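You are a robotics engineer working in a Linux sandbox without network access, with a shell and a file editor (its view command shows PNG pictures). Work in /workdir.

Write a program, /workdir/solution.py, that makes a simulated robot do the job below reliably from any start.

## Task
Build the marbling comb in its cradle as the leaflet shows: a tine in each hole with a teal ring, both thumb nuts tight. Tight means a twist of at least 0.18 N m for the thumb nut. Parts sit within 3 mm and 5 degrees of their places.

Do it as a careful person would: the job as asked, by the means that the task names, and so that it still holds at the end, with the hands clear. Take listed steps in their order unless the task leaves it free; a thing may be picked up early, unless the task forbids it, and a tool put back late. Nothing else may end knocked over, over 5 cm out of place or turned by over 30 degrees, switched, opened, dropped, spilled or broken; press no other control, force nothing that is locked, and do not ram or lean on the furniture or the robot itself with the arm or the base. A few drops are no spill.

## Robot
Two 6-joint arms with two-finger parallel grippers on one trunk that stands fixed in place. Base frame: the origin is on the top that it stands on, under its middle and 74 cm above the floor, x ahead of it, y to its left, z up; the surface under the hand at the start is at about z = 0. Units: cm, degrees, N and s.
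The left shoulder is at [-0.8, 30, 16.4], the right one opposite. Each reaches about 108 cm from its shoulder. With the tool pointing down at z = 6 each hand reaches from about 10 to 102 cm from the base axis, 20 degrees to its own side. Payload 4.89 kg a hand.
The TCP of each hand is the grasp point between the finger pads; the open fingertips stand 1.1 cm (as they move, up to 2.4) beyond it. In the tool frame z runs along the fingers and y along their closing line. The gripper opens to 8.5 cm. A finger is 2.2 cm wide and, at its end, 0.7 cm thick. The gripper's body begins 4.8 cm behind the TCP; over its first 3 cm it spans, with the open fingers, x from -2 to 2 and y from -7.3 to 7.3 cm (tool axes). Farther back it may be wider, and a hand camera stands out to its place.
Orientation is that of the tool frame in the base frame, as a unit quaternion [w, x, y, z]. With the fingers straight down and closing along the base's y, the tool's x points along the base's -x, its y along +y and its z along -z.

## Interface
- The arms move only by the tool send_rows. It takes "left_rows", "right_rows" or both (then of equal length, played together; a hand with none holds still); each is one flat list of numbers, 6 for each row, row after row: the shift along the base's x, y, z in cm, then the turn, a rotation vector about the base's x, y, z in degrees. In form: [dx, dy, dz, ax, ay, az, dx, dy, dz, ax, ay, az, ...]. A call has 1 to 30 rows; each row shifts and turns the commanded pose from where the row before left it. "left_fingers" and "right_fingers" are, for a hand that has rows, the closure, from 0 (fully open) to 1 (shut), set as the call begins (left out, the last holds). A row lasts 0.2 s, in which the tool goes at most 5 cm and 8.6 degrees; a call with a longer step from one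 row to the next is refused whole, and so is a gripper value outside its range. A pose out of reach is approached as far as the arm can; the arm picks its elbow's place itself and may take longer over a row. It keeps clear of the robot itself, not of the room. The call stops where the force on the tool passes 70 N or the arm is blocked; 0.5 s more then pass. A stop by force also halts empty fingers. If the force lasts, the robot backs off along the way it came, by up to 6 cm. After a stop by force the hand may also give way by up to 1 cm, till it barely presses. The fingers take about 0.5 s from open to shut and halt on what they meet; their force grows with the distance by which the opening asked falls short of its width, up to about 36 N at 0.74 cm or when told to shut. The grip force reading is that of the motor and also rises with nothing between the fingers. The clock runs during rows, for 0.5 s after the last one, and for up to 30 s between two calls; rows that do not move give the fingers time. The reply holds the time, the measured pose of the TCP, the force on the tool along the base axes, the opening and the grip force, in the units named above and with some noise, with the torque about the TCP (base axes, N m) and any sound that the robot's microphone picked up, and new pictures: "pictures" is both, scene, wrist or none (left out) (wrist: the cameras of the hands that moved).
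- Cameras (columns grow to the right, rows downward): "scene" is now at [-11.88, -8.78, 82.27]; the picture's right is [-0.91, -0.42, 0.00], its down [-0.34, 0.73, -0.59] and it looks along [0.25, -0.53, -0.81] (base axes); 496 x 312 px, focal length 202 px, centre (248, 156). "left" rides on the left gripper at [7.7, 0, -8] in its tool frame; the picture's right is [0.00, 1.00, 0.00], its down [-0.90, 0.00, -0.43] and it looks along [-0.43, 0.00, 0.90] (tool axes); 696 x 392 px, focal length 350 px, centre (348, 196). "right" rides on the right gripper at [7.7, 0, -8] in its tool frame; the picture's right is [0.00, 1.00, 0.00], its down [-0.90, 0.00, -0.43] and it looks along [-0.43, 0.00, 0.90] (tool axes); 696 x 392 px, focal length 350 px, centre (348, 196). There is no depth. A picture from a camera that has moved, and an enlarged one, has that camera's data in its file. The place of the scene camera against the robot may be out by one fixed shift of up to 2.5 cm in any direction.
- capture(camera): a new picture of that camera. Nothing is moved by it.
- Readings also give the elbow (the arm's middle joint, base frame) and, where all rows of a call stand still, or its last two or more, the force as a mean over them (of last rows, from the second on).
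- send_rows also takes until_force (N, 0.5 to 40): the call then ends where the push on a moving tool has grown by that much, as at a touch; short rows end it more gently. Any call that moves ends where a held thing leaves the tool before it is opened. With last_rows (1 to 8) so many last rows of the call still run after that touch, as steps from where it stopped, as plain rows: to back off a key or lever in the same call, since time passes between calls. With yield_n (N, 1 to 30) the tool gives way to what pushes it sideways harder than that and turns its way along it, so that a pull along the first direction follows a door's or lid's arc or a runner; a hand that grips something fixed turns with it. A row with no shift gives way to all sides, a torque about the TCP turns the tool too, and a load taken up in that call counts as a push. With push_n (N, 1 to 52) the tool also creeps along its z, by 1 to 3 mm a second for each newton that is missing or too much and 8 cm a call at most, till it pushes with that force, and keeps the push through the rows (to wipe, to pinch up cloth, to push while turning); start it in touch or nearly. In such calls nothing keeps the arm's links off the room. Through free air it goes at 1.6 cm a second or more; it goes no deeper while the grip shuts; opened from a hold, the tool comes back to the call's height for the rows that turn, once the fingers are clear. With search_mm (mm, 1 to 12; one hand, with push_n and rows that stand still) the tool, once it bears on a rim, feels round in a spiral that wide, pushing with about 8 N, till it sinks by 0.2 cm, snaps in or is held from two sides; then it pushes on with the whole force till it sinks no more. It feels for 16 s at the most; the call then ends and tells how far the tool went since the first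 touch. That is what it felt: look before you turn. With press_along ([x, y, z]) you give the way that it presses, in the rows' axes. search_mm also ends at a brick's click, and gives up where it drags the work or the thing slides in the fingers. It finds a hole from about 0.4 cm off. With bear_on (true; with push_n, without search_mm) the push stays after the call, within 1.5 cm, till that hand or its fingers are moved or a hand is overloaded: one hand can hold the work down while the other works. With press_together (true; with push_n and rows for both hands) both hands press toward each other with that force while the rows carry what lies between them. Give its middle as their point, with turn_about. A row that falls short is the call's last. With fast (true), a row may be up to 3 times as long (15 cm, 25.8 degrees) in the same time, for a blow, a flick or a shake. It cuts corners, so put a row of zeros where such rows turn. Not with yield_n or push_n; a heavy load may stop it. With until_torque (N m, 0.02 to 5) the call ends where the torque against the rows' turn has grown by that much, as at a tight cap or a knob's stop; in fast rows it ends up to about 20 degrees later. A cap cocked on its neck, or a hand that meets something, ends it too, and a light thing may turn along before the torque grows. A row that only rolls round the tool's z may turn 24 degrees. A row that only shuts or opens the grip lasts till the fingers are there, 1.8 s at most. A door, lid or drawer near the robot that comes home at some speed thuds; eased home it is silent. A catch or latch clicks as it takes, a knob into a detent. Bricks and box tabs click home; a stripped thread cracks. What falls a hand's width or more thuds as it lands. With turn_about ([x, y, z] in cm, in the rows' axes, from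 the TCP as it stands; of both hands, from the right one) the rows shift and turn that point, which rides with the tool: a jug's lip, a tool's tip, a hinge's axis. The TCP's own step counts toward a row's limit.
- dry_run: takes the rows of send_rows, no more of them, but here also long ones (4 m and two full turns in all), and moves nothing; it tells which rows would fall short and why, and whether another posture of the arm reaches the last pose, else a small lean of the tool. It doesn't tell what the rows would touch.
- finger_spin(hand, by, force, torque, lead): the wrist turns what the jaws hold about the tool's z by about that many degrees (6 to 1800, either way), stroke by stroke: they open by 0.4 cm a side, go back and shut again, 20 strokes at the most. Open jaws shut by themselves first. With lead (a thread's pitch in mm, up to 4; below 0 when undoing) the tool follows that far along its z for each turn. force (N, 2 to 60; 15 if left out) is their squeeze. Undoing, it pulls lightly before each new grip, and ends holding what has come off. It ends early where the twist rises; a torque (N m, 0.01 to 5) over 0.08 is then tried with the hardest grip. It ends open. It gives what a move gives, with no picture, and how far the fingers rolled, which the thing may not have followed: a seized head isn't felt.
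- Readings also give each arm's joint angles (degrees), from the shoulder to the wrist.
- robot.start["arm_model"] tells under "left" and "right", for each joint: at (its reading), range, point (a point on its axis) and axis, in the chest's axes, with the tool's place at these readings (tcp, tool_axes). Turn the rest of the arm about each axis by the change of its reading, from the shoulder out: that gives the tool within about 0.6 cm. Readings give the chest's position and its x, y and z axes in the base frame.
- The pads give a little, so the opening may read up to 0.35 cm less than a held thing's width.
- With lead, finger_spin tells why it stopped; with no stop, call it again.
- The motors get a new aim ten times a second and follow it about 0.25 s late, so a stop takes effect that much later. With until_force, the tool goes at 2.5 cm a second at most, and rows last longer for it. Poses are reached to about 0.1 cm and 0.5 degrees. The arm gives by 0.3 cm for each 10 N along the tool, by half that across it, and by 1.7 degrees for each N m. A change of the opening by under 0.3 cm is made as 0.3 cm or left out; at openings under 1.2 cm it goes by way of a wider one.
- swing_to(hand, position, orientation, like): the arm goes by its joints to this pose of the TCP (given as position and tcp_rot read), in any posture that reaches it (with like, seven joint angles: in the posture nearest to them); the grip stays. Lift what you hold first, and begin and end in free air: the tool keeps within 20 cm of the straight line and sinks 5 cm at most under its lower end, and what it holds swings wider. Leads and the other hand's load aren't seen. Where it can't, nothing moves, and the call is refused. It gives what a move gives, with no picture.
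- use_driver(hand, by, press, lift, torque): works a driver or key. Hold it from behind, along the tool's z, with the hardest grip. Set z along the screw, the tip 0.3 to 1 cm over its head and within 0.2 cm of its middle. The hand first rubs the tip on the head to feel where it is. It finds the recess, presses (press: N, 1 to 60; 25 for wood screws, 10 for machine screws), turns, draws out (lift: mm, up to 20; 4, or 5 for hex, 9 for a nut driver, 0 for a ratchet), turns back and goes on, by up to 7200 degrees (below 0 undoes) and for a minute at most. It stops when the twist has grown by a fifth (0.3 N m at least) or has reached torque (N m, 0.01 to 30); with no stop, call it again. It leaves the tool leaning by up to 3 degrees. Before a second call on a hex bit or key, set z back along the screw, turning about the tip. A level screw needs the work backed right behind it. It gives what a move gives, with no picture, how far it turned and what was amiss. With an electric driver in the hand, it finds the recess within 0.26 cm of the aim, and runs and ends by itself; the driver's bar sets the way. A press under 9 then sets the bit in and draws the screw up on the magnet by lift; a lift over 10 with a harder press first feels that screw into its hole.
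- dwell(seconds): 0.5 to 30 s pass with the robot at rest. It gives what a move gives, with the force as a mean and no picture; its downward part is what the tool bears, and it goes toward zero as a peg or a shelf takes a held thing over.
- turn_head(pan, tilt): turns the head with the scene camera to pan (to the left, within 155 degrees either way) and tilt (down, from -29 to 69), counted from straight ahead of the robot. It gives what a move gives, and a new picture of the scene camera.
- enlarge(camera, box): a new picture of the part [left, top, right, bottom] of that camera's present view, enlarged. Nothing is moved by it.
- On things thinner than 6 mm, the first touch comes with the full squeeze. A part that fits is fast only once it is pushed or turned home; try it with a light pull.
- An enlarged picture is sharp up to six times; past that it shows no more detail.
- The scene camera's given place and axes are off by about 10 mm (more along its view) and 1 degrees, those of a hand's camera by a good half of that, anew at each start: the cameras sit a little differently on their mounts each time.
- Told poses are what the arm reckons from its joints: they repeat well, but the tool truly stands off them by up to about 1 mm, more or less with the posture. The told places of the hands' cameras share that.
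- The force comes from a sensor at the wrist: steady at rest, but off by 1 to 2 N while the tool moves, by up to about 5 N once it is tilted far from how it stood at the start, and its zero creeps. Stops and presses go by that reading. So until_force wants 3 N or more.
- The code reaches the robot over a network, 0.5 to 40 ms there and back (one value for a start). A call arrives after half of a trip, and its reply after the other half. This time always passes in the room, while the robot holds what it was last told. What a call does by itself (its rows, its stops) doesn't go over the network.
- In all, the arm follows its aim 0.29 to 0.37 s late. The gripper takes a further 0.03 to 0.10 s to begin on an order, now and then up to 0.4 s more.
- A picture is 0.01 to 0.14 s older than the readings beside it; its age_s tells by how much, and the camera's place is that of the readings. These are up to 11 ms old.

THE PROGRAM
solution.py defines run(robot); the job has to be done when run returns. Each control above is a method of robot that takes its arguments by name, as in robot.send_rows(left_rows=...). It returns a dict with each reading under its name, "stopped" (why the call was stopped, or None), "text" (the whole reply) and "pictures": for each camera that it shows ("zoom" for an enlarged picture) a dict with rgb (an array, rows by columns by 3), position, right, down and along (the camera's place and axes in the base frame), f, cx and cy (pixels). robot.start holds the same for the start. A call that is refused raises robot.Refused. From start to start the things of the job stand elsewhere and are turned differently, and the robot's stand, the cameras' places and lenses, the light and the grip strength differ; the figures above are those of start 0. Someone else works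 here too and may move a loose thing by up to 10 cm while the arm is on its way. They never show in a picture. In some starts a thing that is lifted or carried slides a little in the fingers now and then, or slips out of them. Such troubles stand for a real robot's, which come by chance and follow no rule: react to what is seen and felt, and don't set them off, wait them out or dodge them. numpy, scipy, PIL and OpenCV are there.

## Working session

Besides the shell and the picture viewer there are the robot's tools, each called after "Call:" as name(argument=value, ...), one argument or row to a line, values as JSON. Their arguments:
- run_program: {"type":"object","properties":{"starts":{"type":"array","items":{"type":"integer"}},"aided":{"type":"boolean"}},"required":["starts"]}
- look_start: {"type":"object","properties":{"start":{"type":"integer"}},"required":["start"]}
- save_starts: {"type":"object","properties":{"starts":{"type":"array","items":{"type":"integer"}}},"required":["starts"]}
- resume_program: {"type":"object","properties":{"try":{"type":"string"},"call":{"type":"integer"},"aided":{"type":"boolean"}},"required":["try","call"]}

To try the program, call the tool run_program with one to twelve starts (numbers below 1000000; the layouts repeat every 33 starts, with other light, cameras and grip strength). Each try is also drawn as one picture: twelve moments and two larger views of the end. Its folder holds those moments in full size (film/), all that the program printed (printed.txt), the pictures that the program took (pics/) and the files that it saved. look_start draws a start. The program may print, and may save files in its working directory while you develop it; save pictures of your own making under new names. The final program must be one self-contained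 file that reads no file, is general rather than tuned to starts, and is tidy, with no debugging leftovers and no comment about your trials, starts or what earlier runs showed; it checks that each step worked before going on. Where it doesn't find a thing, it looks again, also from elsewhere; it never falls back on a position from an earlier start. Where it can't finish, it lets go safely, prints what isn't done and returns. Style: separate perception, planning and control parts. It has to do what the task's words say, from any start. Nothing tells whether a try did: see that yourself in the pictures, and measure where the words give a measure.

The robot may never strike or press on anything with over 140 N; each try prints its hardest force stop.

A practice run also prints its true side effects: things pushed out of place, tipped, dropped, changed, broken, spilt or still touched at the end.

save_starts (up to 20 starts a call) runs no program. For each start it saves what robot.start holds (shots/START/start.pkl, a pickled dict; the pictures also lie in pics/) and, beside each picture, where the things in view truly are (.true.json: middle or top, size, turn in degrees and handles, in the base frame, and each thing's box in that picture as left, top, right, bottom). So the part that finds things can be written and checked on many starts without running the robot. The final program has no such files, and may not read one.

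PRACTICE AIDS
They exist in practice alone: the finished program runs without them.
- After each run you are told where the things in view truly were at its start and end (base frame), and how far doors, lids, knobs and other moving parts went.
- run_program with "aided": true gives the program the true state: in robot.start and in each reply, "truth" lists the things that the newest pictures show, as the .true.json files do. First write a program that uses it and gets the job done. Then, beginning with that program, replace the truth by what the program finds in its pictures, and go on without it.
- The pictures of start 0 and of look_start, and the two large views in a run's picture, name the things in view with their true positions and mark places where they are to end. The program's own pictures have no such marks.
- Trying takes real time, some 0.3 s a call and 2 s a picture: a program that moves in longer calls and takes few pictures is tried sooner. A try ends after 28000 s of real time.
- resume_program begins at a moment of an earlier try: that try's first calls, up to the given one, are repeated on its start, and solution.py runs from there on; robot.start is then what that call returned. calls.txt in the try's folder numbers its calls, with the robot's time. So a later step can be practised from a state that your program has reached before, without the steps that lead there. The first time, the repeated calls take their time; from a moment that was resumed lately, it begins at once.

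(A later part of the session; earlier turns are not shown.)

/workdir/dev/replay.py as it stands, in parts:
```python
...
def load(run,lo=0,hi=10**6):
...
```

Call:
run_program(
  starts=[215,101,104,107,112,120],
  aided=true,
)

```text
start 215: the program ran to its end; ended at 854 s after 659 calls; force stops 1, the hardest at 70 N; side effects: none; picture: runs/042_start215/film.png
truly, at the start (base frame, cm): comb spine middle [33.3, -32.7, 2.4], turned -114.0 degrees; comb tine middle [31.6, -68.2, 3.3], turned -97.0 degrees; comb tine middle [31.1, -72.2, 3.3], turned -97.0 degrees; comb tine middle [30.8, -76.2, 3.3], turned -97.0 degrees; comb handle bar middle [4.5, -68.2, 1.8], turned -65.0 degrees; thumb nut middle [46.9, -13.8, 0.7], turned -130.0 degrees; thumb nut middle [27.1, -82.4, 0.7], turned -120.0 degrees; comb leaflet middle [53.4, -40.6, 13.3], turned -88.0 degrees; walnut bow tie middle [34.0, 9.5, 0.7], turned 8.0 degrees; walnut bow tie middle [28.5, 9.5, 0.7], turned 3.0 degrees; tine holder middle [13.5, -4.5, 1.4], turned -129.0 degrees; tine holder middle [31.2, -72.2, 1.4], turned -95.0 degrees
truly, at the end (base frame, cm): comb spine middle [20.5, -41.0, 7.2], turned -90.0 degrees; comb handle bar middle [20.5, -40.9, 9.0], turned -90.0 degrees; thumb nut middle [20.5, -51.4, 9.7], turned 95.0 degrees; comb leaflet middle [53.4, -40.6, 13.3], turned -88.0 degrees; tine holder middle [30.8, -72.3, 1.4], turned -93.0 degrees
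[116] Trying again, as TEST DROP tine at [ 47. -64.  19.].
[211] Trying again, as TEST DROP tine at [ 38. -61.  14.].
[235] Trying again, as the fingers missed the tine.
[260] Trying again, as the fingers missed the tine.
[284] Trying again, as the fingers missed the tine.
[659] STOP nuts placed
[659] END 853.7 cpu 93

start 101: the program ran to its end; ended at 667 s after 496 calls; force stops 0; side effects: none; picture: runs/042_start101/film.png
truly, at the start (base frame, cm): comb tine middle [30.4, -71.4, 3.3], turned -76.0 degrees; comb tine middle [31.5, -75.3, 3.3], turned -76.0 degrees; comb tine middle [32.7, -79.1, 3.3], turned -76.0 degrees; comb handle bar middle [17.2, -59.6, 1.8], turned -24.0 degrees; thumb nut middle [35.8, -54.7, 0.7], turned -70.0 degrees; tine holder middle [31.5, -75.3, 1.4], turned -74.0 degrees; comb leaflet middle [54.9, -41.1, 13.3], turned -96.0 degrees; tine holder middle [27.0, -4.2, 1.4], turned -128.0 degrees
truly, at the end (base frame, cm): comb spine middle [20.5, -41.0, 7.2], turned -90.0 degrees; comb handle bar middle [20.4, -41.0, 9.0], turned 90.0 degrees; thumb nut middle [20.5, -51.4, 9.7], turned -115.0 degrees; comb leaflet middle [54.9, -41.1, 13.3], turned -96.0 degrees; tine holder middle [31.5, -75.2, 1.4], turned -74.0 degrees
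[76] Trying again, as TEST DROP tine at [ 33. -47.  18.].
[141] Trying again, as TEST DROP tine at [ 33. -16.   5.].
[496] STOP nuts placed
[496] END 666.8 cpu 68

start 104: the program ran to its end; ended at 871 s after 654 calls; force stops 0; side effects: none; picture: runs/042_start104/film.png
truly, at the start (base frame, cm): comb tine middle [34.9, -69.3, 3.3], turned -111.0 degrees; comb tine middle [33.5, -73.1, 3.3], turned -111.0 degrees; comb tine middle [32.2, -76.9, 3.3], turned -111.0 degrees; comb handle bar middle [35.3, -41.4, 1.8], turned -87.0 degrees; thumb nut middle [33.3, -6.4, 0.7], turned -69.0 degrees; thumb nut middle [29.3, -57.0, 0.7], turned 161.0 degrees; walnut bow tie middle [34.0, 9.5, 0.7], turned 8.0 degrees; tine holder middle [33.5, -73.1, 1.4], turned -109.0 degrees; walnut bow tie middle [28.5, 9.5, 0.7], turned 3.0 degrees; tine holder middle [23.9, -9.7, 1.4], turned -101.0 degrees
truly, at the end (base frame, cm): comb spine middle [20.5, -41.0, 7.2], turned 90.0 degrees; comb handle bar middle [20.5, -41.0, 9.0], turned -90.0 degrees; thumb nut middle [20.5, -51.4, 9.7], turned 95.0 degrees; thumb nut middle [20.5, -30.6, 9.7], turned -144.0 degrees; comb leaflet middle [53.9, -43.8, 13.3], turned -88.0 degrees; tine holder middle [33.5, -73.1, 1.4], turned -109.0 degrees; tine holder middle [23.9, -9.7, 1.4], turned -101.0 degrees
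[86] Trying again, as TEST DROP tine at [ 40. -22.   7.].
[121] Trying again, as the fingers missed the tine.
[145] Trying again, as the fingers missed the tine.
[172] Trying again, as the fingers missed the tine.
[262] Trying again, as TEST DROP tine at [ 36. -32.  15.].
[654] STOP nuts placed
[654] END 870.7 cpu 96

start 107: the program ran to its end; ended at 3412 s after 2077 calls; force stops 0; side effects: none; picture: runs/042_start107/film.png
truly, at the start (base frame, cm): comb spine middle [24.7, -19.4, 2.4], turned 4.0 degrees; comb tine middle [30.6, -70.8, 3.3], turned -120.0 degrees; comb tine middle [28.6, -74.3, 3.3], turned -120.0 degrees; comb tine middle [26.8, -77.8, 3.3], turned -120.0 degrees; comb handle bar middle [28.8, -62.0, 1.8], turned 2.0 degrees; thumb nut middle [30.1, -47.8, 0.7], turned 84.0 degrees; thumb nut middle [40.2, -69.9, 0.7], turned -9.0 degrees; tine holder middle [30.1, -6.0, 1.4], turned -77.0 degrees; comb leaflet middle [52.4, -34.4, 13.3], turned -91.0 degrees; tine holder middle [28.7, -74.3, 1.4], turned -118.0 degrees; short frame bar middle [23.0, 19.1, 0.9], turned -3.0 degrees
truly, at the end (base frame, cm): comb spine middle [20.5, -41.0, 7.2], turned -90.0 degrees; comb handle bar middle [34.0, -36.0, 1.8], turned 105.0 degrees; frame leaflet middle [51.9, 45.0, 13.3], turned -90.0 degrees; short frame bar middle [23.0, 27.1, 0.9], turned 3.0 degrees; short frame bar middle [23.0, 19.1, 0.9], turned -3.0 degrees
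[103] Trying again, as TEST DROP tine at [ 43. -60.  25.].
[163] Trying again, as TEST DROP tine at [ 38. -49.  15.].
[530] A step failed, as the tine was not found again.
[839] Trying again, as the part slipped from the left hand.
[1029] Trying again, as the tine is not where it was.
[1458] A step failed, as the tine was not found again.
[1724] A step failed, as the tine was not found again.
[2075] A step failed, as the tine was not found again.
[2077] Not done: set the tines, lay the handle bar, start the nuts, tighten the nuts.
[2077] END 3411.9 cpu 820

start 112: the program ran to its end; ended at 741 s after 590 calls; force stops 0; side effects: none; picture: runs/042_start112/film.png
truly, at the start (base frame, cm): comb spine middle [6.5, -23.7, 2.4], turned -161.0 degrees; comb handle bar middle [31.6, -54.8, 1.8], turned 76.0 degrees; thumb nut middle [9.2, -53.3, 0.7], turned 158.0 degrees; tine holder middle [22.8, -6.3, 1.4], turned -101.0 degrees; comb leaflet middle [52.9, -40.1, 13.3], turned -93.0 degrees; tine holder middle [15.3, -77.6, 1.4], turned -56.0 degrees; short frame bar middle [23.0, 19.1, 0.9], turned -3.0 degrees
truly, at the end (base frame, cm): comb spine middle [20.5, -41.0, 7.2], turned -90.0 degrees; comb handle bar middle [20.5, -41.1, 9.0], turned 91.0 degrees; thumb nut middle [20.5, -51.4, 9.7], turned -122.0 degrees; comb leaflet middle [52.9, -40.1, 13.3], turned -93.0 degrees; tine holder middle [15.3, -77.6, 1.4], turned -56.0 degrees; tine holder middle [22.8, -6.3, 1.4], turned -101.0 degrees
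[79] Trying again, as TEST DROP tine at [ 30. -21.   5.].
[147] Trying again, as TEST DROP tine at [ 30. -52.  14.].
[590] STOP nuts placed
[590] END 740.9 cpu 81

start 120: the program ran to its end; ended at 759 s after 551 calls; force stops 0; side effects: none; picture: runs/042_start120/film.png
truly, at the start (base frame, cm): comb spine middle [23.5, -18.3, 2.4], turned 179.0 degrees; comb tine middle [33.9, -71.0, 3.3], turned -112.0 degrees; comb tine middle [32.5, -74.8, 3.3], turned -112.0 degrees; comb tine middle [31.1, -78.5, 3.3], turned -112.0 degrees; comb handle bar middle [14.6, -60.2, 1.8], turned -13.0 degrees; thumb nut middle [15.5, 2.1, 0.7], turned 29.0 degrees; thumb nut middle [21.1, -81.8, 0.7], turned 64.0 degrees; walnut bow tie middle [34.0, 9.5, 0.7], turned 8.0 degrees; tine holder middle [26.3, -6.6, 1.4], turned -88.0 degrees; walnut bow tie middle [28.5, 9.5, 0.7], turned 3.0 degrees; tine holder middle [32.5, -74.8, 1.4], turned -110.0 degrees; walnut bow tie middle [23.0, 9.5, 0.7], turned -6.0 degrees; comb leaflet middle [48.0, -36.0, 13.3], turned -87.0 degrees; short frame bar middle [23.0, 19.1, 0.9], turned -3.0 degrees; walnut bow tie middle [17.5, 9.5, 0.7], turned 4.0 degrees; short frame bar middle [23.0, 27.1, 0.9], turned 3.0 degrees
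truly, at the end (base frame, cm): comb spine middle [20.5, -41.0, 7.2], turned -90.0 degrees; comb handle bar middle [20.6, -41.1, 9.0], turned -90.0 degrees; thumb nut middle [20.5, -51.4, 9.7], turned 126.0 degrees; thumb nut middle [20.5, -30.6, 9.7], turned -132.0 degrees; comb leaflet middle [48.0, -36.0, 13.3], turned -87.0 degrees; tine holder middle [32.5, -74.8, 1.4], turned -110.0 degrees
[116] Trying again, as TEST DROP tine at [ 24. -17.   9.].
[186] Trying again, as TEST DROP tine at [ 28. -27.  16.].
[551] STOP nuts placed
[551] END 759.0 cpu 84
```

```bash
cd /workdir/runs; for r in 042_start215 042_start104; do echo == $r; grep -n '^##' $r/trace.txt | cut -c1-190 | grep -A60 -m1 'missed' | head -5 >/dev/null; grep -n '^##' $r/trace.txt | cut -c1-190 | grep -B12 -A14 'missed' | head -90; done; grep -n 'force' 042_start215/trace.txt | grep -i stop | cut -c1-400 | head
```

```text
== 042_start215
278:##    held 0.88 0.91 [ 0.02  0.02 -0.03 -0.16 -0.7   0.16]
282:## Trying again, as TEST DROP tine at [ 38. -61.  14.].
288:##    lead [ 35.1 -66.3   0.7] 0.77
297:##    tine shown [1.   1.   0.   0.   0.98]
298:##    tine shown [0.99 1.   0.   0.   0.93]
299:##    laid 1.0 86 0.99 83 False 0.99 1.0
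300:##    located [ 35.2  -66.27   0.74] 83.5
305:## 332 carry tine right 3 4.6 [ 30.8 -63.3   0.1] [ 36.6 -15.4   0.1]
307:##    tine shown [1. 1. 0. 0. 1.]
308:##    refit tine 1.0 1.0 [ 0.05  0.19  0.    0.    0.   -2.05]
311:##    tine shown [1.   1.   0.   0.   0.94]
312:##    refit tine 1.0 1.0 [-0.14 -0.21 -0.    0.    0.    2.75]
317:## Trying again, as the fingers missed the tine.
323:##    lead [ 34.2 -65.8   0.7] 0.85
332:##    tine shown [1.   1.   0.   0.   0.91]
333:##    tine shown [1.  1.  0.  0.  0.9]
334:##    laid 1.0 81 0.99 84 False 0.99 1.0
335:##    located [ 34.35 -65.79   0.74] 83.5
340:## 365 carry tine right 3 4.7 [ 29.9 -62.9   0.1] [ 36.6 -15.4   0.1]
342:##    tine shown [1.   1.   0.   0.   0.92]
343:##    refit tine 1.0 1.0 [-0.09 -0.16 -0.   -0.   -0.    1.9 ]
346:##    tine shown [1.   1.   0.   0.   0.94]
347:##    refit tine 1.0 1.0 [-0.06 -0.02 -0.   -0.   -0.    0.54]
353:## Trying again, as the fingers missed the tine.
359:##    lead [ 34.8 -66.1   0.7] 0.98
368:##    tine shown [1.   1.   0.   0.   0.92]
369:##    tine shown [0.99 1.   0.   0.   0.79]
370:##    laid 1.0 85 0.99 84 False 0.99 1.0
371:##    located [ 34.79 -66.28   0.74] 83.5
375:## 394 carry tine right 3 4.9 [ 30.5 -63.3   0.1] [ 36.6 -15.4   0.1]
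377:##    tine shown [0.96 1.   0.24 0.05 0.85]
378:##    refit tine 0.85 1.0 [ 0.04  0.14  0.    0.   -0.   -1.11]
381:##    tine shown [0.96 0.99 0.32 0.15 0.81]
382:##    refit tine 0.78 1.0 [ 0.19  0.29  0.    0.    0.   -3.58]
388:## Trying again, as the fingers missed the tine.
394:##    lead [ 34.5 -65.7   0.7] 0.98
403:##    tine shown [1.   1.   0.   0.   0.86]
404:##    tine shown [1.   1.   0.   0.   0.86]
405:##    laid 1.0 82 0.99 84 False 0.99 1.0
406:##    located [ 34.19 -65.86   0.74] 83.5
410:## 421 carry tine right 2 6.5 [ 32.  -61.1   0.1] [ 36.6 -15.4   0.1]
412:##    tine shown [1. 1. 0. 0. 1.]
413:##    refit tine 1.0 1.0 [-0.17 -0.14 -0.   -0.   -0.    1.87]
416:##    tine shown [0.99 0.98 0.   0.   0.82]
417:##    refit tine 0.98 1.0 [-0.22 -0.07  0.    0.    0.    2.61]
433:##    lowered 0.0 0.0 0.05 [-0.1  0.5 -0.3]
439:##    tine shown [1. 1. 0. 0. 1.]
440:##    refit tine 1.0 1.0 [ 0.09 -0.29 -0.   -0.    0.   -1.89]
441:##    lies [ 0.09 -0.29 -0.   -0.    0.   -1.89]
== 042_start104
106:##    held 1.0 1.0 [-0.12 -0.04  0.27  0.33  7.02 -0.34]
110:## Trying again, as TEST DROP tine at [ 40. -22.   7.].
126:##    lead [ 40.2 -38.8   0.7] 0.83
135:##    tine shown [1.   0.96 0.06 0.   0.81]
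136:##    tine shown [1.   0.96 0.06 0.01 0.93]
137:##    laid 0.0 76 0.93 84 False 0.93 1.0
138:##    located [ 39.98 -38.84   0.74] 83.5
143:## 186 carry tine left 3 4.2 [ 38.1 -43.8   0.1] [ 32.6 -11.4   0.1]
145:##    tine shown [0.98 0.98 0.08 0.04 0.79]
146:##    refit tine 0.93 1.0 [-0.07 -0.08  0.    0.   -0.   -0.02]
149:##    tine shown [0.99 0.75 0.02 0.11 0.75]
150:##    refit tine 0.7 1.0 [ 0.2  -0.1  -0.    0.    0.    2.85]
156:## Trying again, as the fingers missed the tine.
162:##    lead [ 40.  -38.8   0.7] 0.77
171:##    tine shown [1.   0.95 0.13 0.04 0.72]
172:##    tine shown [0.98 0.93 0.11 0.03 0.69]
173:##    laid 0.88 80 0.87 84 False 0.87 1.0
174:##    located [ 39.94 -38.75   0.74] 83.5
178:## 217 carry tine left 3 4.2 [ 37.9 -43.6   0.1] [ 32.6 -11.4   0.1]
180:##    tine shown [1.   0.99 0.06 0.   0.86]
181:##    refit tine 0.97 1.0 [ 0.27 -0.09 -0.   -0.    0.    1.28]
184:##    tine shown [1.   0.99 0.04 0.   0.94]
185:##    refit tine 0.97 1.0 [-0.03  0.04 -0.   -0.    0.   -0.29]
191:## Trying again, as the fingers missed the tine.
197:##    lead [ 40.5 -38.4   0.7] 0.91
206:##    tine shown [1.   0.99 0.06 0.04 0.95]
207:##    tine shown [0.98 0.96 0.1  0.04 0.77]
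208:##    laid 0.95 82 0.9 83 False 0.9 1.0
209:##    located [ 40.27 -38.16   0.74] 83.5
216:## 255 carry tine right 3 4.6 [ 38.1 -43.    0.1] [ 32.6 -11.4   0.1]
218:##    tine shown [1.   1.   0.   0.   0.71]
219:##    refit tine 1.0 1.0 [-0.05 -0.06 -0.   -0.    0.   -2.28]
222:##    tine shown [1.   1.   0.02 0.   0.94]
223:##    refit tine 0.99 1.0 [ 0.04  0.01 -0.   -0.   -0.   -0.17]
229:## Trying again, as the fingers missed the tine.
235:##    lead [ 40.2 -37.9   0.7] 0.91
244:##    tine shown [1.   0.99 0.02 0.   0.98]
245:##    tine shown [1.   0.99 0.03 0.   0.98]
246:##    laid 0.99 84 0.98 83 False 0.98 1.0
247:##    located [ 40.28 -38.02   0.74] 83.5
251:## 284 carry tine right 1 5.0 [ 38.4 -42.9   0.1] [ 32.6 -11.4   0.1]
253:##    tine shown [1.   0.98 0.04 0.   0.87]
254:##    refit tine 0.97 1.0 [ 0.03 -0.01 -0.   -0.    0.    0.05]
257:##    tine shown [1.   0.97 0.05 0.   0.89]
258:##    refit tine 0.95 1.0 [-0.21  0.08 -0.   -0.    0.   -2.71]
274:##    lowered 0.0 0.0 0.06 [0.7 0.2 0.7]
280:##    tine shown [1.   0.99 0.   0.   1.  ]
281:##    refit tine 0.99 1.0 [ 0.04  0.21 -0.    0.   -0.    0.92]
282:##    lies [ 0.04  0.21 -0.    0.   -0.    0.92]
387:284 401.9 send_rows r n1 d[0.0 0.0 0.0 0.0 0.0 0.0] {'right_fingers': 1.0} p[35.49 -65.0 3.3] F[1.5 0.4 3.9] T[0.01 0.17 -0.03] o0.0 g26.8 stopped in row 1 (right hand): the force on the tool passed its limit at 70 N (the readings are from after the stop); the commanded pose is now the measured one
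```

```bash
cd /workdir/runs; grep -n '^##' 042_start107/trace.txt | cut -c1-170 | grep -v 'tine shown\|tine?\|base \|held ' | sed -n 1,140p
```

```text
17:##    mount right [-0.25 -0.62 -0.28  0.5   0.72  0.  ] 0.098
21:##    mount right [-0.2  -0.66 -0.29  0.4   0.71 -0.06] 0.056
25:##    mount right [-0.23 -0.68 -0.25  0.37  0.78 -0.1 ] 0.047
32:##    mount left [-0.02 -0.04 -0.88 -0.56 -0.32 -0.33] 0.058
36:##    mount left [-0.13  0.06 -0.85 -0.44 -0.22 -0.28] 0.047
44:## 82 carry handle bar right 0 3.5 [ 28.6 -62.    0. ] [ 34. -36.   0.]
46:##    refit handle bar 0.99 1.0 [ 0.06 -0.04  0.   -0.   -0.   -0.31]
49:##    refit handle bar 0.96 0.86 [ 0.    0.01  0.   -0.   -0.   -0.02]
66:##    lowered 0.0 0.0 -0.03 [-1.7  0.8  3.5]
70:##    refit handle bar 0.99 1.0 [-0.01 -0.03  0.    0.    0.    0.05]
71:##    lies [-0.01 -0.03  0.    0.    0.    0.05]
76:## 109 carry thumb nut right 0 2.8 [ 40.1 -69.9   0. ] [ 28. -36.   0.]
78:##    refit thumb nut 0.95 0.82 [ 0.09 -0.04  0.   -0.    0.   -0.  ]
81:##    refit thumb nut 0.95 0.84 [-0.01 -0.02  0.   -0.    0.    0.  ]
103:##    lowered 0.0 0.0 0.0 [-0.5  0.5  0.3]
107:##    refit thumb nut 0.97 0.82 [-0.04  0.05  0.   -0.    0.   -0.  ]
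108:##    lies [-0.04  0.05  0.   -0.    0.   -0.  ]
113:## 139 carry tine right 0 7.2 [ 26.6 -77.9   0.4] [ 38.6 -28.6   0.1]
115:##    refit tine holder 1.0 0.95 [ 0.03 -0.07 -0.   -0.    0.   -0.26]
120:##    refit tine holder 0.99 0.95 [ 0.03  0.02 -0.   -0.    0.    0.02]
135:## Trying again, as TEST DROP tine at [ 43. -60.  25.].
144:##    lead [ 34.6 -78.6   0.7] 0.8
155:##    laid 0.99 86 0.98 84 False 0.98 1.0
156:##    located [ 34.61 -78.41   0.74] 83.5
161:## 182 carry tine right 3 4.1 [ 32.9 -83.4   0.1] [ 38.6 -28.6   0.1]
164:##    refit tine 1.0 1.0 [ 0.05 -0.03 -0.   -0.    0.    0.88]
168:##    refit tine 1.0 1.0 [ 0.03 -0.01  0.   -0.   -0.   -0.1 ]
184:##    lowered 0.0 0.0 0.42 [ 0.  -0.1  1.4]
191:##    refit tine 1.0 1.0 [ 0.04 -0.36 -0.   -0.   -0.   -2.06]
192:##    lies [ 0.04 -0.36 -0.   -0.   -0.   -2.06]
197:## 220 carry tine right 0 6.3 [ 28.6 -74.4   0.4] [19.4 -7.4  0.1]
199:##    refit tine holder 1.0 0.96 [ 0.09 -0.02 -0.   -0.    0.    0.02]
204:##    refit tine holder 1.0 0.96 [-0.04  0.02  0.   -0.    0.    0.04]
218:## Trying again, as TEST DROP tine at [ 38. -49.  15.].
255:##    lead [ 42.4 -52.6   0.7] 0.6
268:##    laid 0.0 91 0.24 84 True 0.24 0.55
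280:##    lead [ 42.8 -24.3   0.7] 0.58
291:##    laid 0.0 98 0.36 84 True 0.36 1.0
292:##    lead [ 42.8 -27.6   0.7] 0.53
303:##    laid 0.0 101 0.35 84 True 0.35 1.0
310:##    laid 0.0 102 0.36 83 True 0.36 1.0
311:##    lead [ 42.3 -39.    0.7] 0.53
322:##    laid 0.36 82 0.32 84 False 0.32 1.0
326:##    lead [ 27.6 -55.2   0.7] 0.52
341:##    laid -0.0 43 -0.1 84 False -0.1 1.0
348:##    laid -0.0 61 -0.13 83 False -0.13 1.0
349:##    lead [ 42.6 -36.2   0.7] 0.51
360:##    laid 0.0 91 0.04 84 True 0.04 1.0
364:##    lead [ 23.6 -49.8   5.5] 0.49
375:##    laid -0.01 74 -0.03 84 False -0.03 0.74
376:##    lead [ 42.8 -32.1   0.7] 0.49
387:##    laid 0.25 82 0.22 84 False 0.22 1.0
394:##    laid 0.0 97 0.15 84 True 0.15 1.0
406:##    lead [ 16.6 -53.1   5.5] 0.45
417:##    laid 0.04 74 -0.01 84 True 0.04 1.0
418:##    lead [ 24.  -53.8   1.7] 0.45
429:##    laid 0.02 77 -0.01 84 True 0.02 1.0
436:##    laid 0.01 95 -0.02 84 True 0.13 0.02
440:##    lead [ 39.3 -55.8   0.7] 0.5
451:##    laid 0.0 89 0.08 84 True 0.08 1.0
458:##    laid 0.0 86 -0.01 84 False -0.01 1.0
465:##    lead [ 34.8 -20.1   2.1] 0.42
476:##    laid 0.0 55 0.03 84 True 0.03 0.73
482:##    lead [ 14.8 -54.4   0.7] 0.4
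493:##    laid 0.0 119 0.27 84 True 0.27 1.0
501:##    laid 0.0 72 0.22 84 False 0.22 1.0
502:##    lead [ -7.8 -69.1   0.7] 0.4
513:##    laid -0.0 53 -0.02 84 False -0.02 1.0
514:##    lead [ 24.2 -51.8   1.7] 0.4
525:##    laid 0.0 80 0.29 84 False 0.29 0.52
526:##    lead [ 36.9 -26.7   0.7] 0.39
537:##    laid -0.03 83 -0.0 84 False -0.0 1.0
543:##    lead [ 38.2 -29.1   0.7] 0.38
554:##    laid 0.15 71 0.08 84 True 0.15 1.0
562:##    laid 0.0 77 0.06 84 True 0.06 1.0
563:##    lead [  6.6 -21.3   0.7] 0.37
574:##    laid 0.0 56 -0.0 84 False -0.0 1.0
581:##    laid 0.0 88 0.03 84 False 0.03 1.0
582:##    lead [-11.4 -50.2   0.7] 0.37
595:##    laid 0.0 75 0.22 84 False 0.22 1.0
600:##    lead [ 18.8 -55.5   1.7] 0.38
611:##    laid 0.31 113 -0.02 84 False 0.31 0.95
618:##    laid 0.0 91 0.32 84 True 0.32 0.94
619:##    lead [ 24.6 -29.4   1.7] 0.37
630:##    laid 0.0 67 0.31 84 True 0.42 0.36
639:##    laid 0.0 69 0.27 84 True 0.27 0.5
640:##    lead [ 26.2 -65.4   0.7] 0.36
653:##    laid 0.0 101 0.33 84 True 0.33 1.0
660:##    laid 0.0 46 0.08 84 False 0.08 1.0
661:##    lead [ 13.2 -59.    0.7] 0.36
672:##    laid -0.0 93 0.0 84 False 0.0 1.0
673:##    lead [ 42.4 -49.5   0.7] 0.36
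684:##    laid 0.15 88 0.15 84 False 0.15 1.0
691:##    laid 0.12 84 0.11 84 False 0.11 1.0
692:##    lead [ 69.4 -13.8   0.7] 0.35
705:##    laid 0.02 87 0.02 84 False 0.02 1.0
706:##    lead [ 34.4 -34.9   4.3] 0.35
717:##    laid -0.0 101 -0.02 84 False -0.02 0.54
718:##    lead [ -6.8 -23.4   0.7] 0.35
729:##    laid 0.0 56 -0.09 84 False -0.09 1.0
730:## A step failed, as the tine was not found again.
770:##    lead [ 42.6 -39.2   0.7] 0.57
781:##    laid 0.4 85 0.34 84 True 0.4 1.0
782:##    lead [ 69.8 -25.5   0.7] 0.57
796:##    laid 0.0 78 0.01 84 False 0.01 1.0
797:##    lead [ 42.8 -28.5   0.7] 0.57
808:##    laid 0.0 74 0.2 83 False 0.2 0.83
819:##    lead [ 69.4 -28.2   0.7] 0.53
832:##    laid -0.0 76 -0.0 84 False -0.0 1.0
838:##    lead [ 42.8 -25.3   0.7] 0.51
849:##    laid 0.39 86 0.39 84 False 0.39 1.0
850:##    lead [ 42.3 -50.1   0.7] 0.51
865:##    laid 0.0 82 0.16 84 False 0.16 1.0
872:##    laid 0.0 83 0.24 84 False 0.24 1.0
873:##    lead [ 42.6 -34.4   0.7] 0.51
884:##    laid 0.0 77 0.08 84 True 0.08 1.0
885:##    lead [ 40.2 -56.2   0.7] 0.51
896:##    laid 0.21 88 0.18 84 False 0.18 1.0
904:##    laid 0.0 109 0.04 84 True 0.04 1.0
908:##    lead [ 42.8 -31.6   0.7] 0.49
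919:##    laid 0.0 66 0.08 84 False 0.08 0.55
925:##    lead [ 42.9 -18.    0.7] 0.48
936:##    laid 0.0 100 0.01 84 True 0.01 1.0
937:##    lead [ 29.4 -57.8   0.7] 0.48
951:##    laid -0.0 114 -0.05 84 False -0.05 1.0
958:##    laid -0.0 77 0.03 84 False 0.03 1.0
959:##    lead [ 50.4 -55.8   0.7] 0.47
970:##    laid 0.2 80 0.18 84 False 0.18 0.73
971:##    lead [ 69.3 -45.6   0.7] 0.47
982:##    laid -0.01 86 0.0 84 False 0.0 1.0
988:##    lead [ 29.4 -54.3   0.7] 0.5
1002:##    laid -0.0 60 -0.04 84 False -0.04 1.0
1003:##    lead [ 43.  -13.6   0.7] 0.46
1014:##    laid 0.0 54 0.1 83 True 0.1 0.79
1021:##    laid 0.08 97 0.08 84 True 0.08 0.78
1022:##    lead [ 24.3 -28.8   1.7] 0.46
1033:##    laid 0.14 74 0.07 84 True 0.14 1.0
1034:##    lead [ 72.6 -34.4   0.7] 0.46
1045:##    laid -0.0 103 -0.0 84 False -0.0 1.0
1049:##    lead [ 16.5 -53.7   5.5] 0.45
```

```bash
cd /workdir/runs; sed -n '305,317p;340,353p;375,388p' 042_start215/trace.txt | cut -c1-260; echo; sed -n '143,156p;178,191p' 042_start104/trace.txt | cut -c1-260; echo; sed -n 161,192p 042_start107/trace.txt | cut -c1-260; cat ../dev/show.py
```

```text
## 332 carry tine right 3 4.6 [ 30.8 -63.3   0.1] [ 36.6 -15.4   0.1]
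229 331.5 capture
##    tine shown [1. 1. 0. 0. 1.]
##    refit tine 1.0 1.0 [ 0.05  0.19  0.    0.    0.   -2.05]
230 333.4 send_rows r n5 d[0.32 -0.19 -3.99 0.04 0.18 -2.43]  p[34.7 -65.45 8.31] F[0.9 -0.2 -0.2] T[0.03 0.11 0.03] o1.96 g0.1 
231 333.4 capture
##    tine shown [1.   1.   0.   0.   0.94]
##    refit tine 1.0 1.0 [-0.14 -0.21 -0.    0.    0.    2.75]
232 336.3 send_rows r n6 d[0.41 -0.28 -4.92 -0.01 0.15 2.63] {'until_force': 7} p[35.11 -65.7 3.39] F[0.1 -0.2 0.4] T[0.02 0.0 0.02] o1.96 g0.1 
233 337.1 send_rows r n1 d[0.0 -0.03 -0.0 -0.12 -0.02 0.68]  p[35.11 -65.7 3.39] F[1.0 -0.2 -0.2] T[0.02 0.12 0.0] o1.96 g0.1 
234 337.9 send_rows r n1 d[0.0 -0.03 -0.0 -0.06 -0.06 -0.6]  p[35.11 -65.71 3.39] F[0.8 0.2 0.0] T[-0.03 0.09 0.01] o1.96 g0.0 
235 338.9 send_rows r n1 d[0.0 0.0 0.0 0.0 0.0 0.0] {'right_fingers': 1.0} p[35.1 -65.72 3.55] F[0.9 0.8 3.6] T[-0.03 0.07 0.01] o0.0 g26.4 
## Trying again, as the fingers missed the tine.
## 365 carry tine right 3 4.7 [ 29.9 -62.9   0.1] [ 36.6 -15.4   0.1]
253 364.7 capture
##    tine shown [1.   1.   0.   0.   0.92]
##    refit tine 1.0 1.0 [-0.09 -0.16 -0.   -0.   -0.    1.9 ]
254 366.6 send_rows r n5 d[-0.25 -1.08 -3.82 0.12 -0.08 1.76]  p[34.66 -63.7 8.07] F[1.2 0.3 0.1] T[-0.04 0.16 -0.02] o1.99 g0.1 
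255 366.6 capture
##    tine shown [1.   1.   0.   0.   0.94]
##    refit tine 1.0 1.0 [-0.06 -0.02 -0.   -0.   -0.    0.54]
256 369.5 send_rows r n6 d[-0.23 -1.34 -4.77 -0.02 -0.06 1.01] {'until_force': 7} p[34.46 -64.95 3.38] F[0.4 -0.1 -1.1] T[-0.03 0.04 0.02] o1.99 g0.1 
257 370.3 send_rows r n1 d[-0.03 -0.09 -0.08 0.0 -0.07 -0.18]  p[34.39 -65.04 3.27] F[0.7 -0.4 -1.3] T[0.0 0.1 0.0] o1.99 g0.0 
258 371.2 send_rows r n1 d[0.04 0.0 0.03 -0.0 -0.05 -0.03]  p[34.45 -65.08 3.27] F[0.8 0.2 -0.8] T[-0.05 0.1 -0.01] o1.99 g0.1 
259 372.0 send_rows r n1 d[-0.02 0.04 0.03 0.0 -0.07 -0.18]  p[34.43 -65.04 3.34] F[0.8 0.3 -1.4] T[-0.1 0.12 0.0] o1.99 g0.0 
260 373.0 send_rows r n1 d[0.0 0.0 0.0 0.0 0.0 0.0] {'right_fingers': 1.0} p[34.44 -65.03 3.39] F[1.3 -0.5 0.7] T[0.05 0.13 0.0] o0.0 g23.0 
## Trying again, as the fingers missed the tine.
## 394 carry tine right 3 4.9 [ 30.5 -63.3   0.1] [ 36.6 -15.4   0.1]
277 393.5 capture
##    tine shown [0.96 1.   0.24 0.05 0.85]
##    refit tine 0.85 1.0 [ 0.04  0.14  0.    0.   -0.   -1.11]
278 395.4 send_rows r n5 d[-0.72 -1.82 -3.41 0.22 0.1 -0.93]  p[36.42 -62.72 7.38] F[1.1 -0.4 -1.1] T[-0.04 0.17 -0.04] o1.99 g0.0 
279 395.4 capture
##    tine shown [0.96 0.99 0.32 0.15 0.81]
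##    refit tine 0.78 1.0 [ 0.19  0.29  0.    0.    0.   -3.58]
280 398.4 send_rows r n6 d[-1.02 -2.28 -4.35 0.16 0.15 -4.09] {'until_force': 7} p[35.38 -64.98 3.03] F[1.5 -0.1 -1.1] T[-0.08 0.2 -0.06] o1.99 g0.0 
281 399.2 send_rows r n1 d[0.02 -0.02 0.0 -0.2 -0.1 0.48]  p[35.37 -64.98 3.04] F[1.4 -0.3 -1.2] T[-0.05 0.2 -0.06] o1.99 g0.0 
282 400.0 send_rows r n1 d[0.03 -0.02 -0.01 -0.23 -0.09 -0.16]  p[35.45 -65.07 3.03] F[1.4 -0.5 -1.0] T[-0.02 0.2 -0.05] o1.99 g0.1 
283 400.9 send_rows r n1 d[-0.05 0.07 0.0 0.15 0.21 -0.17]  p[35.36 -65.03 3.03] F[1.5 -1.3 -0.9] T[0.07 0.21 -0.1] o1.99 g0.0 
284 401.9 send_rows r n1 d[0.0 0.0 0.0 0.0 0.0 0.0] {'right_fingers': 1.0} p[35.49 -65.0 3.3] F[1.5 0.4 3.9] T[0.01 0.17 -0.03] o0.0 g26.8 stopped in row 1 (right hand): the force on the tool passed its limit at 70 N (the readings are from after the stop); the
## Trying again, as the fingers missed the tine.

## 186 carry tine left 3 4.2 [ 38.1 -43.8   0.1] [ 32.6 -11.4   0.1]
114 186.1 capture
##    tine shown [0.98 0.98 0.08 0.04 0.79]
##    refit tine 0.93 1.0 [-0.07 -0.08  0.    0.   -0.   -0.02]
115 188.0 send_rows l n5 d[1.08 -0.08 -3.81 0.04 0.17 0.19]  p[37.76 -38.99 8.11] F[0.2 -0.4 0.3] T[0.06 0.02 0.04] o2.0 g0.0 
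116 188.0 capture
##    tine shown [0.99 0.75 0.02 0.11 0.75]
##    refit tine 0.7 1.0 [ 0.2  -0.1  -0.    0.    0.    2.85]
117 191.0 send_rows l n6 d[1.36 -0.0 -4.81 -0.12 0.21 2.53] {'until_force': 7} p[39.15 -38.97 3.23] F[0.3 -0.2 0.5] T[0.06 0.04 0.05] o2.0 g0.1 
118 191.8 send_rows l n1 d[-0.03 -0.02 0.07 0.15 -0.22 0.09]  p[39.08 -39.06 3.36] F[0.4 0.0 0.5] T[0.01 0.06 0.01] o2.0 g0.1 
119 192.7 send_rows l n1 d[0.04 0.07 -0.06 0.15 -0.22 0.09]  p[39.13 -38.99 3.37] F[0.5 0.2 0.0] T[0.0 0.05 0.0] o2.0 g0.1 
120 193.6 send_rows l n1 d[-0.01 -0.0 -0.07 -0.24 0.2 0.04]  p[39.12 -38.98 3.24] F[0.5 -0.4 0.3] T[0.09 0.07 0.03] o2.0 g0.1 
121 194.6 send_rows l n1 d[0.0 0.0 0.0 0.0 0.0 0.0] {'left_fingers': 1.0} p[39.11 -39.0 3.34] F[-0.2 -0.1 3.0] T[0.09 0.02 0.03] o0.0 g35.3 
## Trying again, as the fingers missed the tine.
## 217 carry tine left 3 4.2 [ 37.9 -43.6   0.1] [ 32.6 -11.4   0.1]
138 217.3 capture
##    tine shown [1.   0.99 0.06 0.   0.86]
##    refit tine 0.97 1.0 [ 0.27 -0.09 -0.   -0.    0.    1.28]
139 219.2 send_rows l n5 d[1.28 0.0 -3.8 0.04 0.01 1.56]  p[37.9 -38.83 8.1] F[-0.1 -0.3 0.4] T[0.08 -0.02 0.03] o2.0 g0.0 
140 219.2 capture
##    tine shown [1.   0.99 0.04 0.   0.94]
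##    refit tine 0.97 1.0 [-0.03  0.04 -0.   -0.    0.   -0.29]
141 222.2 send_rows l n6 d[1.45 0.04 -4.8 -0.07 -0.03 -0.51] {'until_force': 7} p[39.41 -38.79 3.26] F[0.3 -0.3 0.5] T[0.08 0.03 0.05] o2.0 g0.0 
142 223.1 send_rows l n1 d[-0.06 0.0 0.04 -0.13 -0.03 -0.05]  p[39.4 -38.8 3.27] F[0.5 -0.1 0.5] T[0.05 0.06 0.04] o2.0 g0.0 
143 224.0 send_rows l n1 d[-0.05 0.01 0.03 -0.04 -0.06 0.08]  p[39.24 -38.78 3.36] F[0.8 0.0 0.2] T[0.04 0.09 0.01] o2.0 g0.0 
144 224.9 send_rows l n1 d[0.11 -0.01 -0.06 0.29 0.35 0.01]  p[39.38 -38.78 3.27] F[0.4 -0.3 0.1] T[0.08 0.05 0.02] o2.0 g0.1 
145 225.9 send_rows l n1 d[0.0 0.0 0.0 0.0 0.0 0.0] {'left_fingers': 1.0} p[39.38 -38.77 3.36] F[0.2 0.3 2.2] T[0.02 -0.03 0.01] o0.0 g35.9 
## Trying again, as the fingers missed the tine.

## 182 carry tine right 3 4.1 [ 32.9 -83.4   0.1] [ 38.6 -28.6   0.1]
124 182.4 capture
##    tine shown [1.   1.   0.   0.   0.79]
##    refit tine 1.0 1.0 [ 0.05 -0.03 -0.   -0.    0.    0.88]
125 184.3 send_rows r n5 d[0.13 0.41 -3.91 -0.14 -0.03 1.27]  p[34.37 -79.23 8.36] F[-1.0 -0.3 0.5] T[0.02 -0.13 0.01] o1.95 g0.0 
126 184.3 capture
##    tine shown [1.   1.   0.   0.   0.73]
##    refit tine 1.0 1.0 [ 0.03 -0.01  0.   -0.   -0.   -0.1 ]
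127 187.2 send_rows r n6 d[0.16 0.52 -4.97 0.22 -0.11 -0.47] {'until_force': 7} p[34.44 -78.69 3.34] F[-0.2 -0.1 0.2] T[-0.01 -0.04 0.02] o1.95 g0.0 
128 188.1 send_rows r n1 d[0.09 -0.02 0.05 0.23 -0.03 0.0]  p[34.53 -78.74 3.38] F[-0.8 -0.5 0.5] T[0.06 -0.09 0.02] o1.95 g0.0 
129 189.0 send_rows r n1 d[0.0 0.03 0.01 -0.21 0.16 0.0]  p[34.53 -78.72 3.45] F[-0.7 -0.1 0.2] T[-0.01 -0.07 0.01] o1.95 g0.1 
130 189.9 send_rows r n1 d[0.0 0.01 -0.06 -0.21 0.16 0.0]  p[34.56 -78.75 3.37] F[-0.6 0.4 -0.2] T[-0.07 -0.06 0.0] o1.95 g0.1 
131 190.9 send_rows r n1 d[0.0 0.0 0.0 0.0 0.0 0.0] {'right_fingers': 1.0} p[34.56 -78.75 3.36] F[-0.8 0.0 -0.1] T[-0.02 -0.1 0.01] o0.96 g23.5 
132 193.4 send_rows r n9 d[0.0 0.0 7.36 0.0 0.0 0.0]  p[34.56 -78.66 10.7] F[-0.4 0.4 -0.6] T[-0.05 -0.04 -0.02] o0.96 g24.3 
133 193.4 dry_run
134 198.1 send_rows r n19 d[1.64 54.4 -5.43 0.0 0.09 48.09]  p[36.22 -24.32 5.25] F[-0.6 -0.3 -0.2] T[0.04 -0.07 0.01] o0.96 g23.6 
135 198.9 send_rows r n1 d[-0.02 0.06 -0.48 0.26 -0.08 0.05]  p[36.18 -24.24 4.83] F[-0.1 -0.5 0.2] T[0.05 0.0 0.01] o0.96 g23.4 
136 199.8 send_rows r n1 d[0.02 -0.02 -0.06 -0.44 -0.15 0.04]  p[36.24 -24.27 4.77] F[-0.4 -0.3 0.3] T[0.0 -0.03 0.01] o0.96 g23.5 
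137 200.7 send_rows r n1 d[-0.04 0.01 0.0 0.34 0.06 0.06]  p[36.14 -24.25 4.77] F[-0.7 0.2 0.3] T[-0.03 -0.07 0.01] o0.96 g23.9 
138 201.5 send_rows r n1 d[0.06 -0.01 0.0 0.23 0.03 0.06]  p[36.25 -24.33 4.76] F[-0.6 -0.1 0.4] T[-0.01 -0.06 0.0] o0.96 g23.5 
139 202.4 send_rows r n1 d[-0.05 0.07 0.01 -0.44 -0.15 0.04]  p[36.2 -24.16 4.74] F[-0.3 -0.4 -0.1] T[0.06 0.0 0.03] o0.96 g24.1 
140 203.3 send_rows r n1 d[-0.0 -0.1 0.03 0.23 0.03 0.06]  p[36.16 -24.27 4.73] F[-0.3 -0.1 -0.1] T[0.02 -0.02 0.03] o0.96 g23.7 
141 205.5 send_rows r n11 d[0.04 0.01 -1.61 -0.2 0.28 -0.06] {'until_force': 4.0} p[36.29 -24.35 3.69] F[0.0 -0.1 1.4] T[-0.07 0.0 0.02] o0.0 g13.9 TOUCH
##    lowered 0.0 0.0 0.42 [ 0.  -0.1  1.4]
142 206.5 send_rows r n1 d[0.0 0.0 0.0 0.0 0.0 0.0] {'right_fingers': 0.83} p[36.21 -24.28 3.69] F[-0.3 0.3 0.5] T[-0.06 -0.02 0.03] o1.49 g0.0 
143 208.6 dwell
144 209.6 send_rows r n1 d[0.0 0.0 0.0 0.0 0.0 0.0] {'right_fingers': 0.76} p[36.21 -24.29 3.69] F[-0.6 -0.1 0.2] T[0.01 -0.07 0.01] o2.01 g0.1 
145 212.1 send_rows r n9 d[0.55 -0.86 8.94 0.0 0.0 0.0]  p[36.72 -25.15 12.62] F[-0.8 -0.3 -0.7] T[0.05 -0.07 -0.01] o2.01 g0.0 
146 212.1 capture
##    tine shown [1.   1.   0.   0.   0.85]
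##    refit tine 1.0 1.0 [ 0.04 -0.36 -0.   -0.   -0.   -2.06]
##    lies [ 0.04 -0.36 -0.   -0.   -0.   -2.06]
from replay import *
run='/workdir/runs/'+sys.argv[1]; cols=int(sys.argv[2]); sc=float(sys.argv[3]); ims=[]
for a in sys.argv[4:]:
    lo,hi=(map(int,a.split('-')) if '-' in a else (int(a),int(a)))
    for v in load(run,lo-1,hi)[1]:
        if v.n>=lo:
            im=cv2.resize(v.rgb[...,::-1],(int(696*sc),int(392*sc)),interpolation=cv2.INTER_AREA).copy(); cv2.putText(im,f'{v.n} {v.name}',(3,14),0,.5,(0,0,255)); ims.append(im)
sheet(ims,cols)
```

```bash
cd /workdir/runs; grep -n '^##' 042_start107/trace.txt | cut -c1-170 | grep -v 'tine shown\|tine?\|base \|held \|laid\|lead' | sed -n 30,100p; python3 - <<'E'
import pickle
first,log=pickle.load(open('/workdir/runs/042_start107/states.pkl','rb'))
seen={}
for i,(c,cam,st) in enumerate(log):
    for t in st.get('truth',[]):
        if 'comb tine' in t['name']:
            k=tuple(round(v/1.0) for v in t['centre'])
            if k not in seen: seen[k]=[t,st['time'],0,0]
            seen[k][2]+=1; seen[k][3]=st['time']
for k,(t,a,n,b) in seen.items(): print(round(a),round(b),n,t['centre'],t.get('tilt'),t['yaw'])
E
```

```text
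199:##    refit tine holder 1.0 0.96 [ 0.09 -0.02 -0.   -0.    0.    0.02]
204:##    refit tine holder 1.0 0.96 [-0.04  0.02  0.   -0.    0.    0.04]
218:## Trying again, as TEST DROP tine at [ 38. -49.  15.].
730:## A step failed, as the tine was not found again.
1085:##    located [ 36.31 -24.31   0.74] 83.5
1089:## 1385 carry tine right 0 6.3 [ 30.5 -70.9   0.4] [19.4 -7.4  0.1]
1091:##    refit tine holder 1.0 0.93 [-0.05 -0.06  0.   -0.    0.    0.04]
1096:##    refit tine holder 0.99 0.92 [ 0.02 -0.01  0.   -0.    0.   -0.06]
1123:##    lowered 0.0 0.0 -0.01 [ 1.7 -1.5 -1.4]
1130:##    refit tine 0.99 1.0 [ 0.09  0.07 -0.   -0.    0.   -0.22]
1131:##    lies [ 0.09  0.07 -0.   -0.    0.   -0.22]
1138:## 1429 carry spine left 0 3.2 [ 24.7 -19.4   0. ] [ 20.4 -41.    4.8]
1140:##    refit spine 1.0 0.84 [ 0.15  0.05 -0.    0.   -0.    0.  ]
1143:##    refit spine 0.94 0.83 [ 0.04 -0.01 -0.    0.   -0.    0.01]
1150:## Trying again, as the part slipped from the left hand.
1166:##    located [ 24.89 -18.96   0.74] 0.3
1170:## 1460 carry spine left 0 3.0 [ 24.9 -19.    0. ] [ 20.4 -41.    4.8]
1172:##    refit spine 0.94 0.85 [-0.14 -0.03 -0.    0.    0.    0.17]
1175:##    refit spine 0.94 0.83 [-0.1  -0.03 -0.   -0.    0.    0.01]
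1193:##    lowered 0.0 0.0 -0.08 [0.  0.6 1.1]
1198:##    seated 1.0 0.86 [ 0.05  0.01 -0.01 -0.18 -0.1   0.01] [ 0.05  0.01 -0.04  0.05  0.01  0.02]
1206:## 1494 carry tine left 0 0.6 [31.  -9.9  0.4] [ 19.5 -33.5   1.4]
1208:##    refit tine holder 1.0 0.74 [ 0.02  0.2  -0.    0.    0.   -0.01]
1213:##    refit tine holder 1.0 0.72 [-0.05  0.01 -0.    0.    0.   -0.01]
1239:##    lowered 0.0 0.0 -0.0 [-0.3  0.4  0.7]
1248:## 1527 carry tine left 0 0.7 [30.1 -5.8  0.4] [ 21.3 -36.5   1.4]
1250:##    refit tine holder 0.97 1.0 [ 0.01 -0.08 -0.    0.    0.   -0.04]
1255:##    refit tine holder 0.95 0.96 [-0.04  0.03 -0.    0.    0.   -0.08]
1282:##    lowered 0.0 0.0 0.06 [-0.7  0.4  0. ]
1291:## 1563 carry tine left 0 0.9 [29.2 -2.   0.4] [ 21.3 -42.5   1.4]
1293:##    refit tine holder 0.95 0.87 [-0.08 -0.08 -0.   -0.   -0.   -0.06]
1298:##    refit tine holder 0.78 0.84 [-0.03 -0.03 -0.    0.   -0.   -0.11]
1327:##    lowered 0.0 0.0 0.09 [-1.1  0.1  0.2]
1336:## 1602 carry tine left 0 3.4 [19.5 -7.4  0.1] [ 19.5 -45.5   1.4]
1339:##    refit tine 0.99 1.0 [-0.21  0.02 -0.   -0.   -0.    2.17]
1343:##    refit tine 1.0 1.0 [ 0.12  0.1  -0.   -0.    0.   -1.54]
1368:##    lowered 0.0 0.0 0.01 [-1.4  0.8 -0.1]
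1379:## 1644 carry tine right 0 3.4 [ 38.8 -28.9   0.1] [ 21.3 -48.5   1.4]
1382:##    refit tine 0.93 0.64 [ 0.07  0.09 -0.   -0.   -0.    2.01]
1386:##    refit tine 1.0 0.71 [-0.24 -0.12 -0.   -0.   -0.   -2.87]
1414:##    lowered 0.0 0.0 -0.01 [-0.4  1.7 -0.9]
1424:## 1688 carry tine right 0 3.7 [ 38.7 -28.9   0.1] [ 19.5 -39.5   1.4]
1427:##    refit tine 0.0 1.0 [ 0.02  0.1   0.    0.   -0.   -4.41]
1428:## Trying again, as the tine is not where it was.
2041:## A step failed, as the tine was not found again.
2411:## A step failed, as the tine was not found again.
2901:## A step failed, as the tine was not found again.
2904:## Not done: set the tines, lay the handle bar, start the nuts, tighten the nuts.
2905:## END 3411.9 cpu 820
0 1387 83 [30.6, -70.8, 3.3] 1 -120.0
0 221 21 [28.6, -74.3, 3.3] 1 -120.0
0 140 11 [26.8, -77.8, 3.3] 0 -120.0
8 1565 108 [29.2, -2.1, 3.3] 1 -75.0
8 1529 137 [30.1, -6.0, 3.3] 1 -75.0
8 1496 163 [31.0, -9.9, 3.3] 1 -75.0
149 149 2 [26.8, -77.9, 10.4] 1 -120.0
163 184 8 [33.9, -80.8, 0.4] 85 -18.0
212 1646 229 [37.5, -26.4, 0.4] 85 31.0
229 229 2 [28.7, -74.3, 10.5] 1 -120.0
241 3338 502 [42.0, -55.9, 0.4] 85 91.0
1395 1395 2 [30.5, -70.8, 10.4] 2 -119.0
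1401 1401 2 [20.8, -9.9, 2.8] 84 20.0
1404 1404 2 [20.7, -9.8, 2.0] 84 20.0
1415 1603 44 [20.9, -9.8, 0.4] 85 14.0
1502 1502 2 [31.0, -9.8, 10.4] 0 -75.0
1506 1506 2 [19.5, -33.6, 11.7] 0 -88.0
1509 1509 2 [19.7, -33.4, 10.7] 0 -88.0
1522 3353 108 [19.6, -33.5, 4.3] 0 -45.0
1538 1538 2 [30.0, -6.0, 10.4] 0 -75.0
1541 1541 2 [21.4, -36.5, 11.7] 0 -88.0
1543 1543 2 [21.4, -36.5, 10.6] 0 -88.0
1555 1620 18 [21.4, -36.5, 4.3] 0 -86.0
1574 1574 2 [29.2, -2.0, 10.4] 1 -75.0
1580 1580 2 [21.2, -42.6, 11.7] 0 107.0
1583 1583 2 [21.5, -42.5, 10.7] 0 107.0
1596 1620 9 [21.5, -42.5, 4.3] 0 105.0
1612 1612 2 [20.9, -9.8, 7.9] 85 13.0
1618 1618 2 [19.6, -45.5, 12.6] 2 -119.0
1620 1620 2 [19.7, -45.6, 10.6] 1 -119.0
1632 3300 148 [21.4, -42.6, 4.3] 0 104.0
1632 3353 101 [21.4, -36.6, 4.3] 0 -85.0
1632 3300 111 [19.5, -45.6, 4.3] 0 -49.0
1655 1655 2 [37.4, -26.4, 7.8] 85 31.0
1663 1663 2 [21.3, -48.5, 12.3] 1 150.0
1666 1666 2 [21.3, -48.7, 10.6] 0 150.0
1679 3192 148 [21.4, -48.5, 4.3] 0 149.0
```

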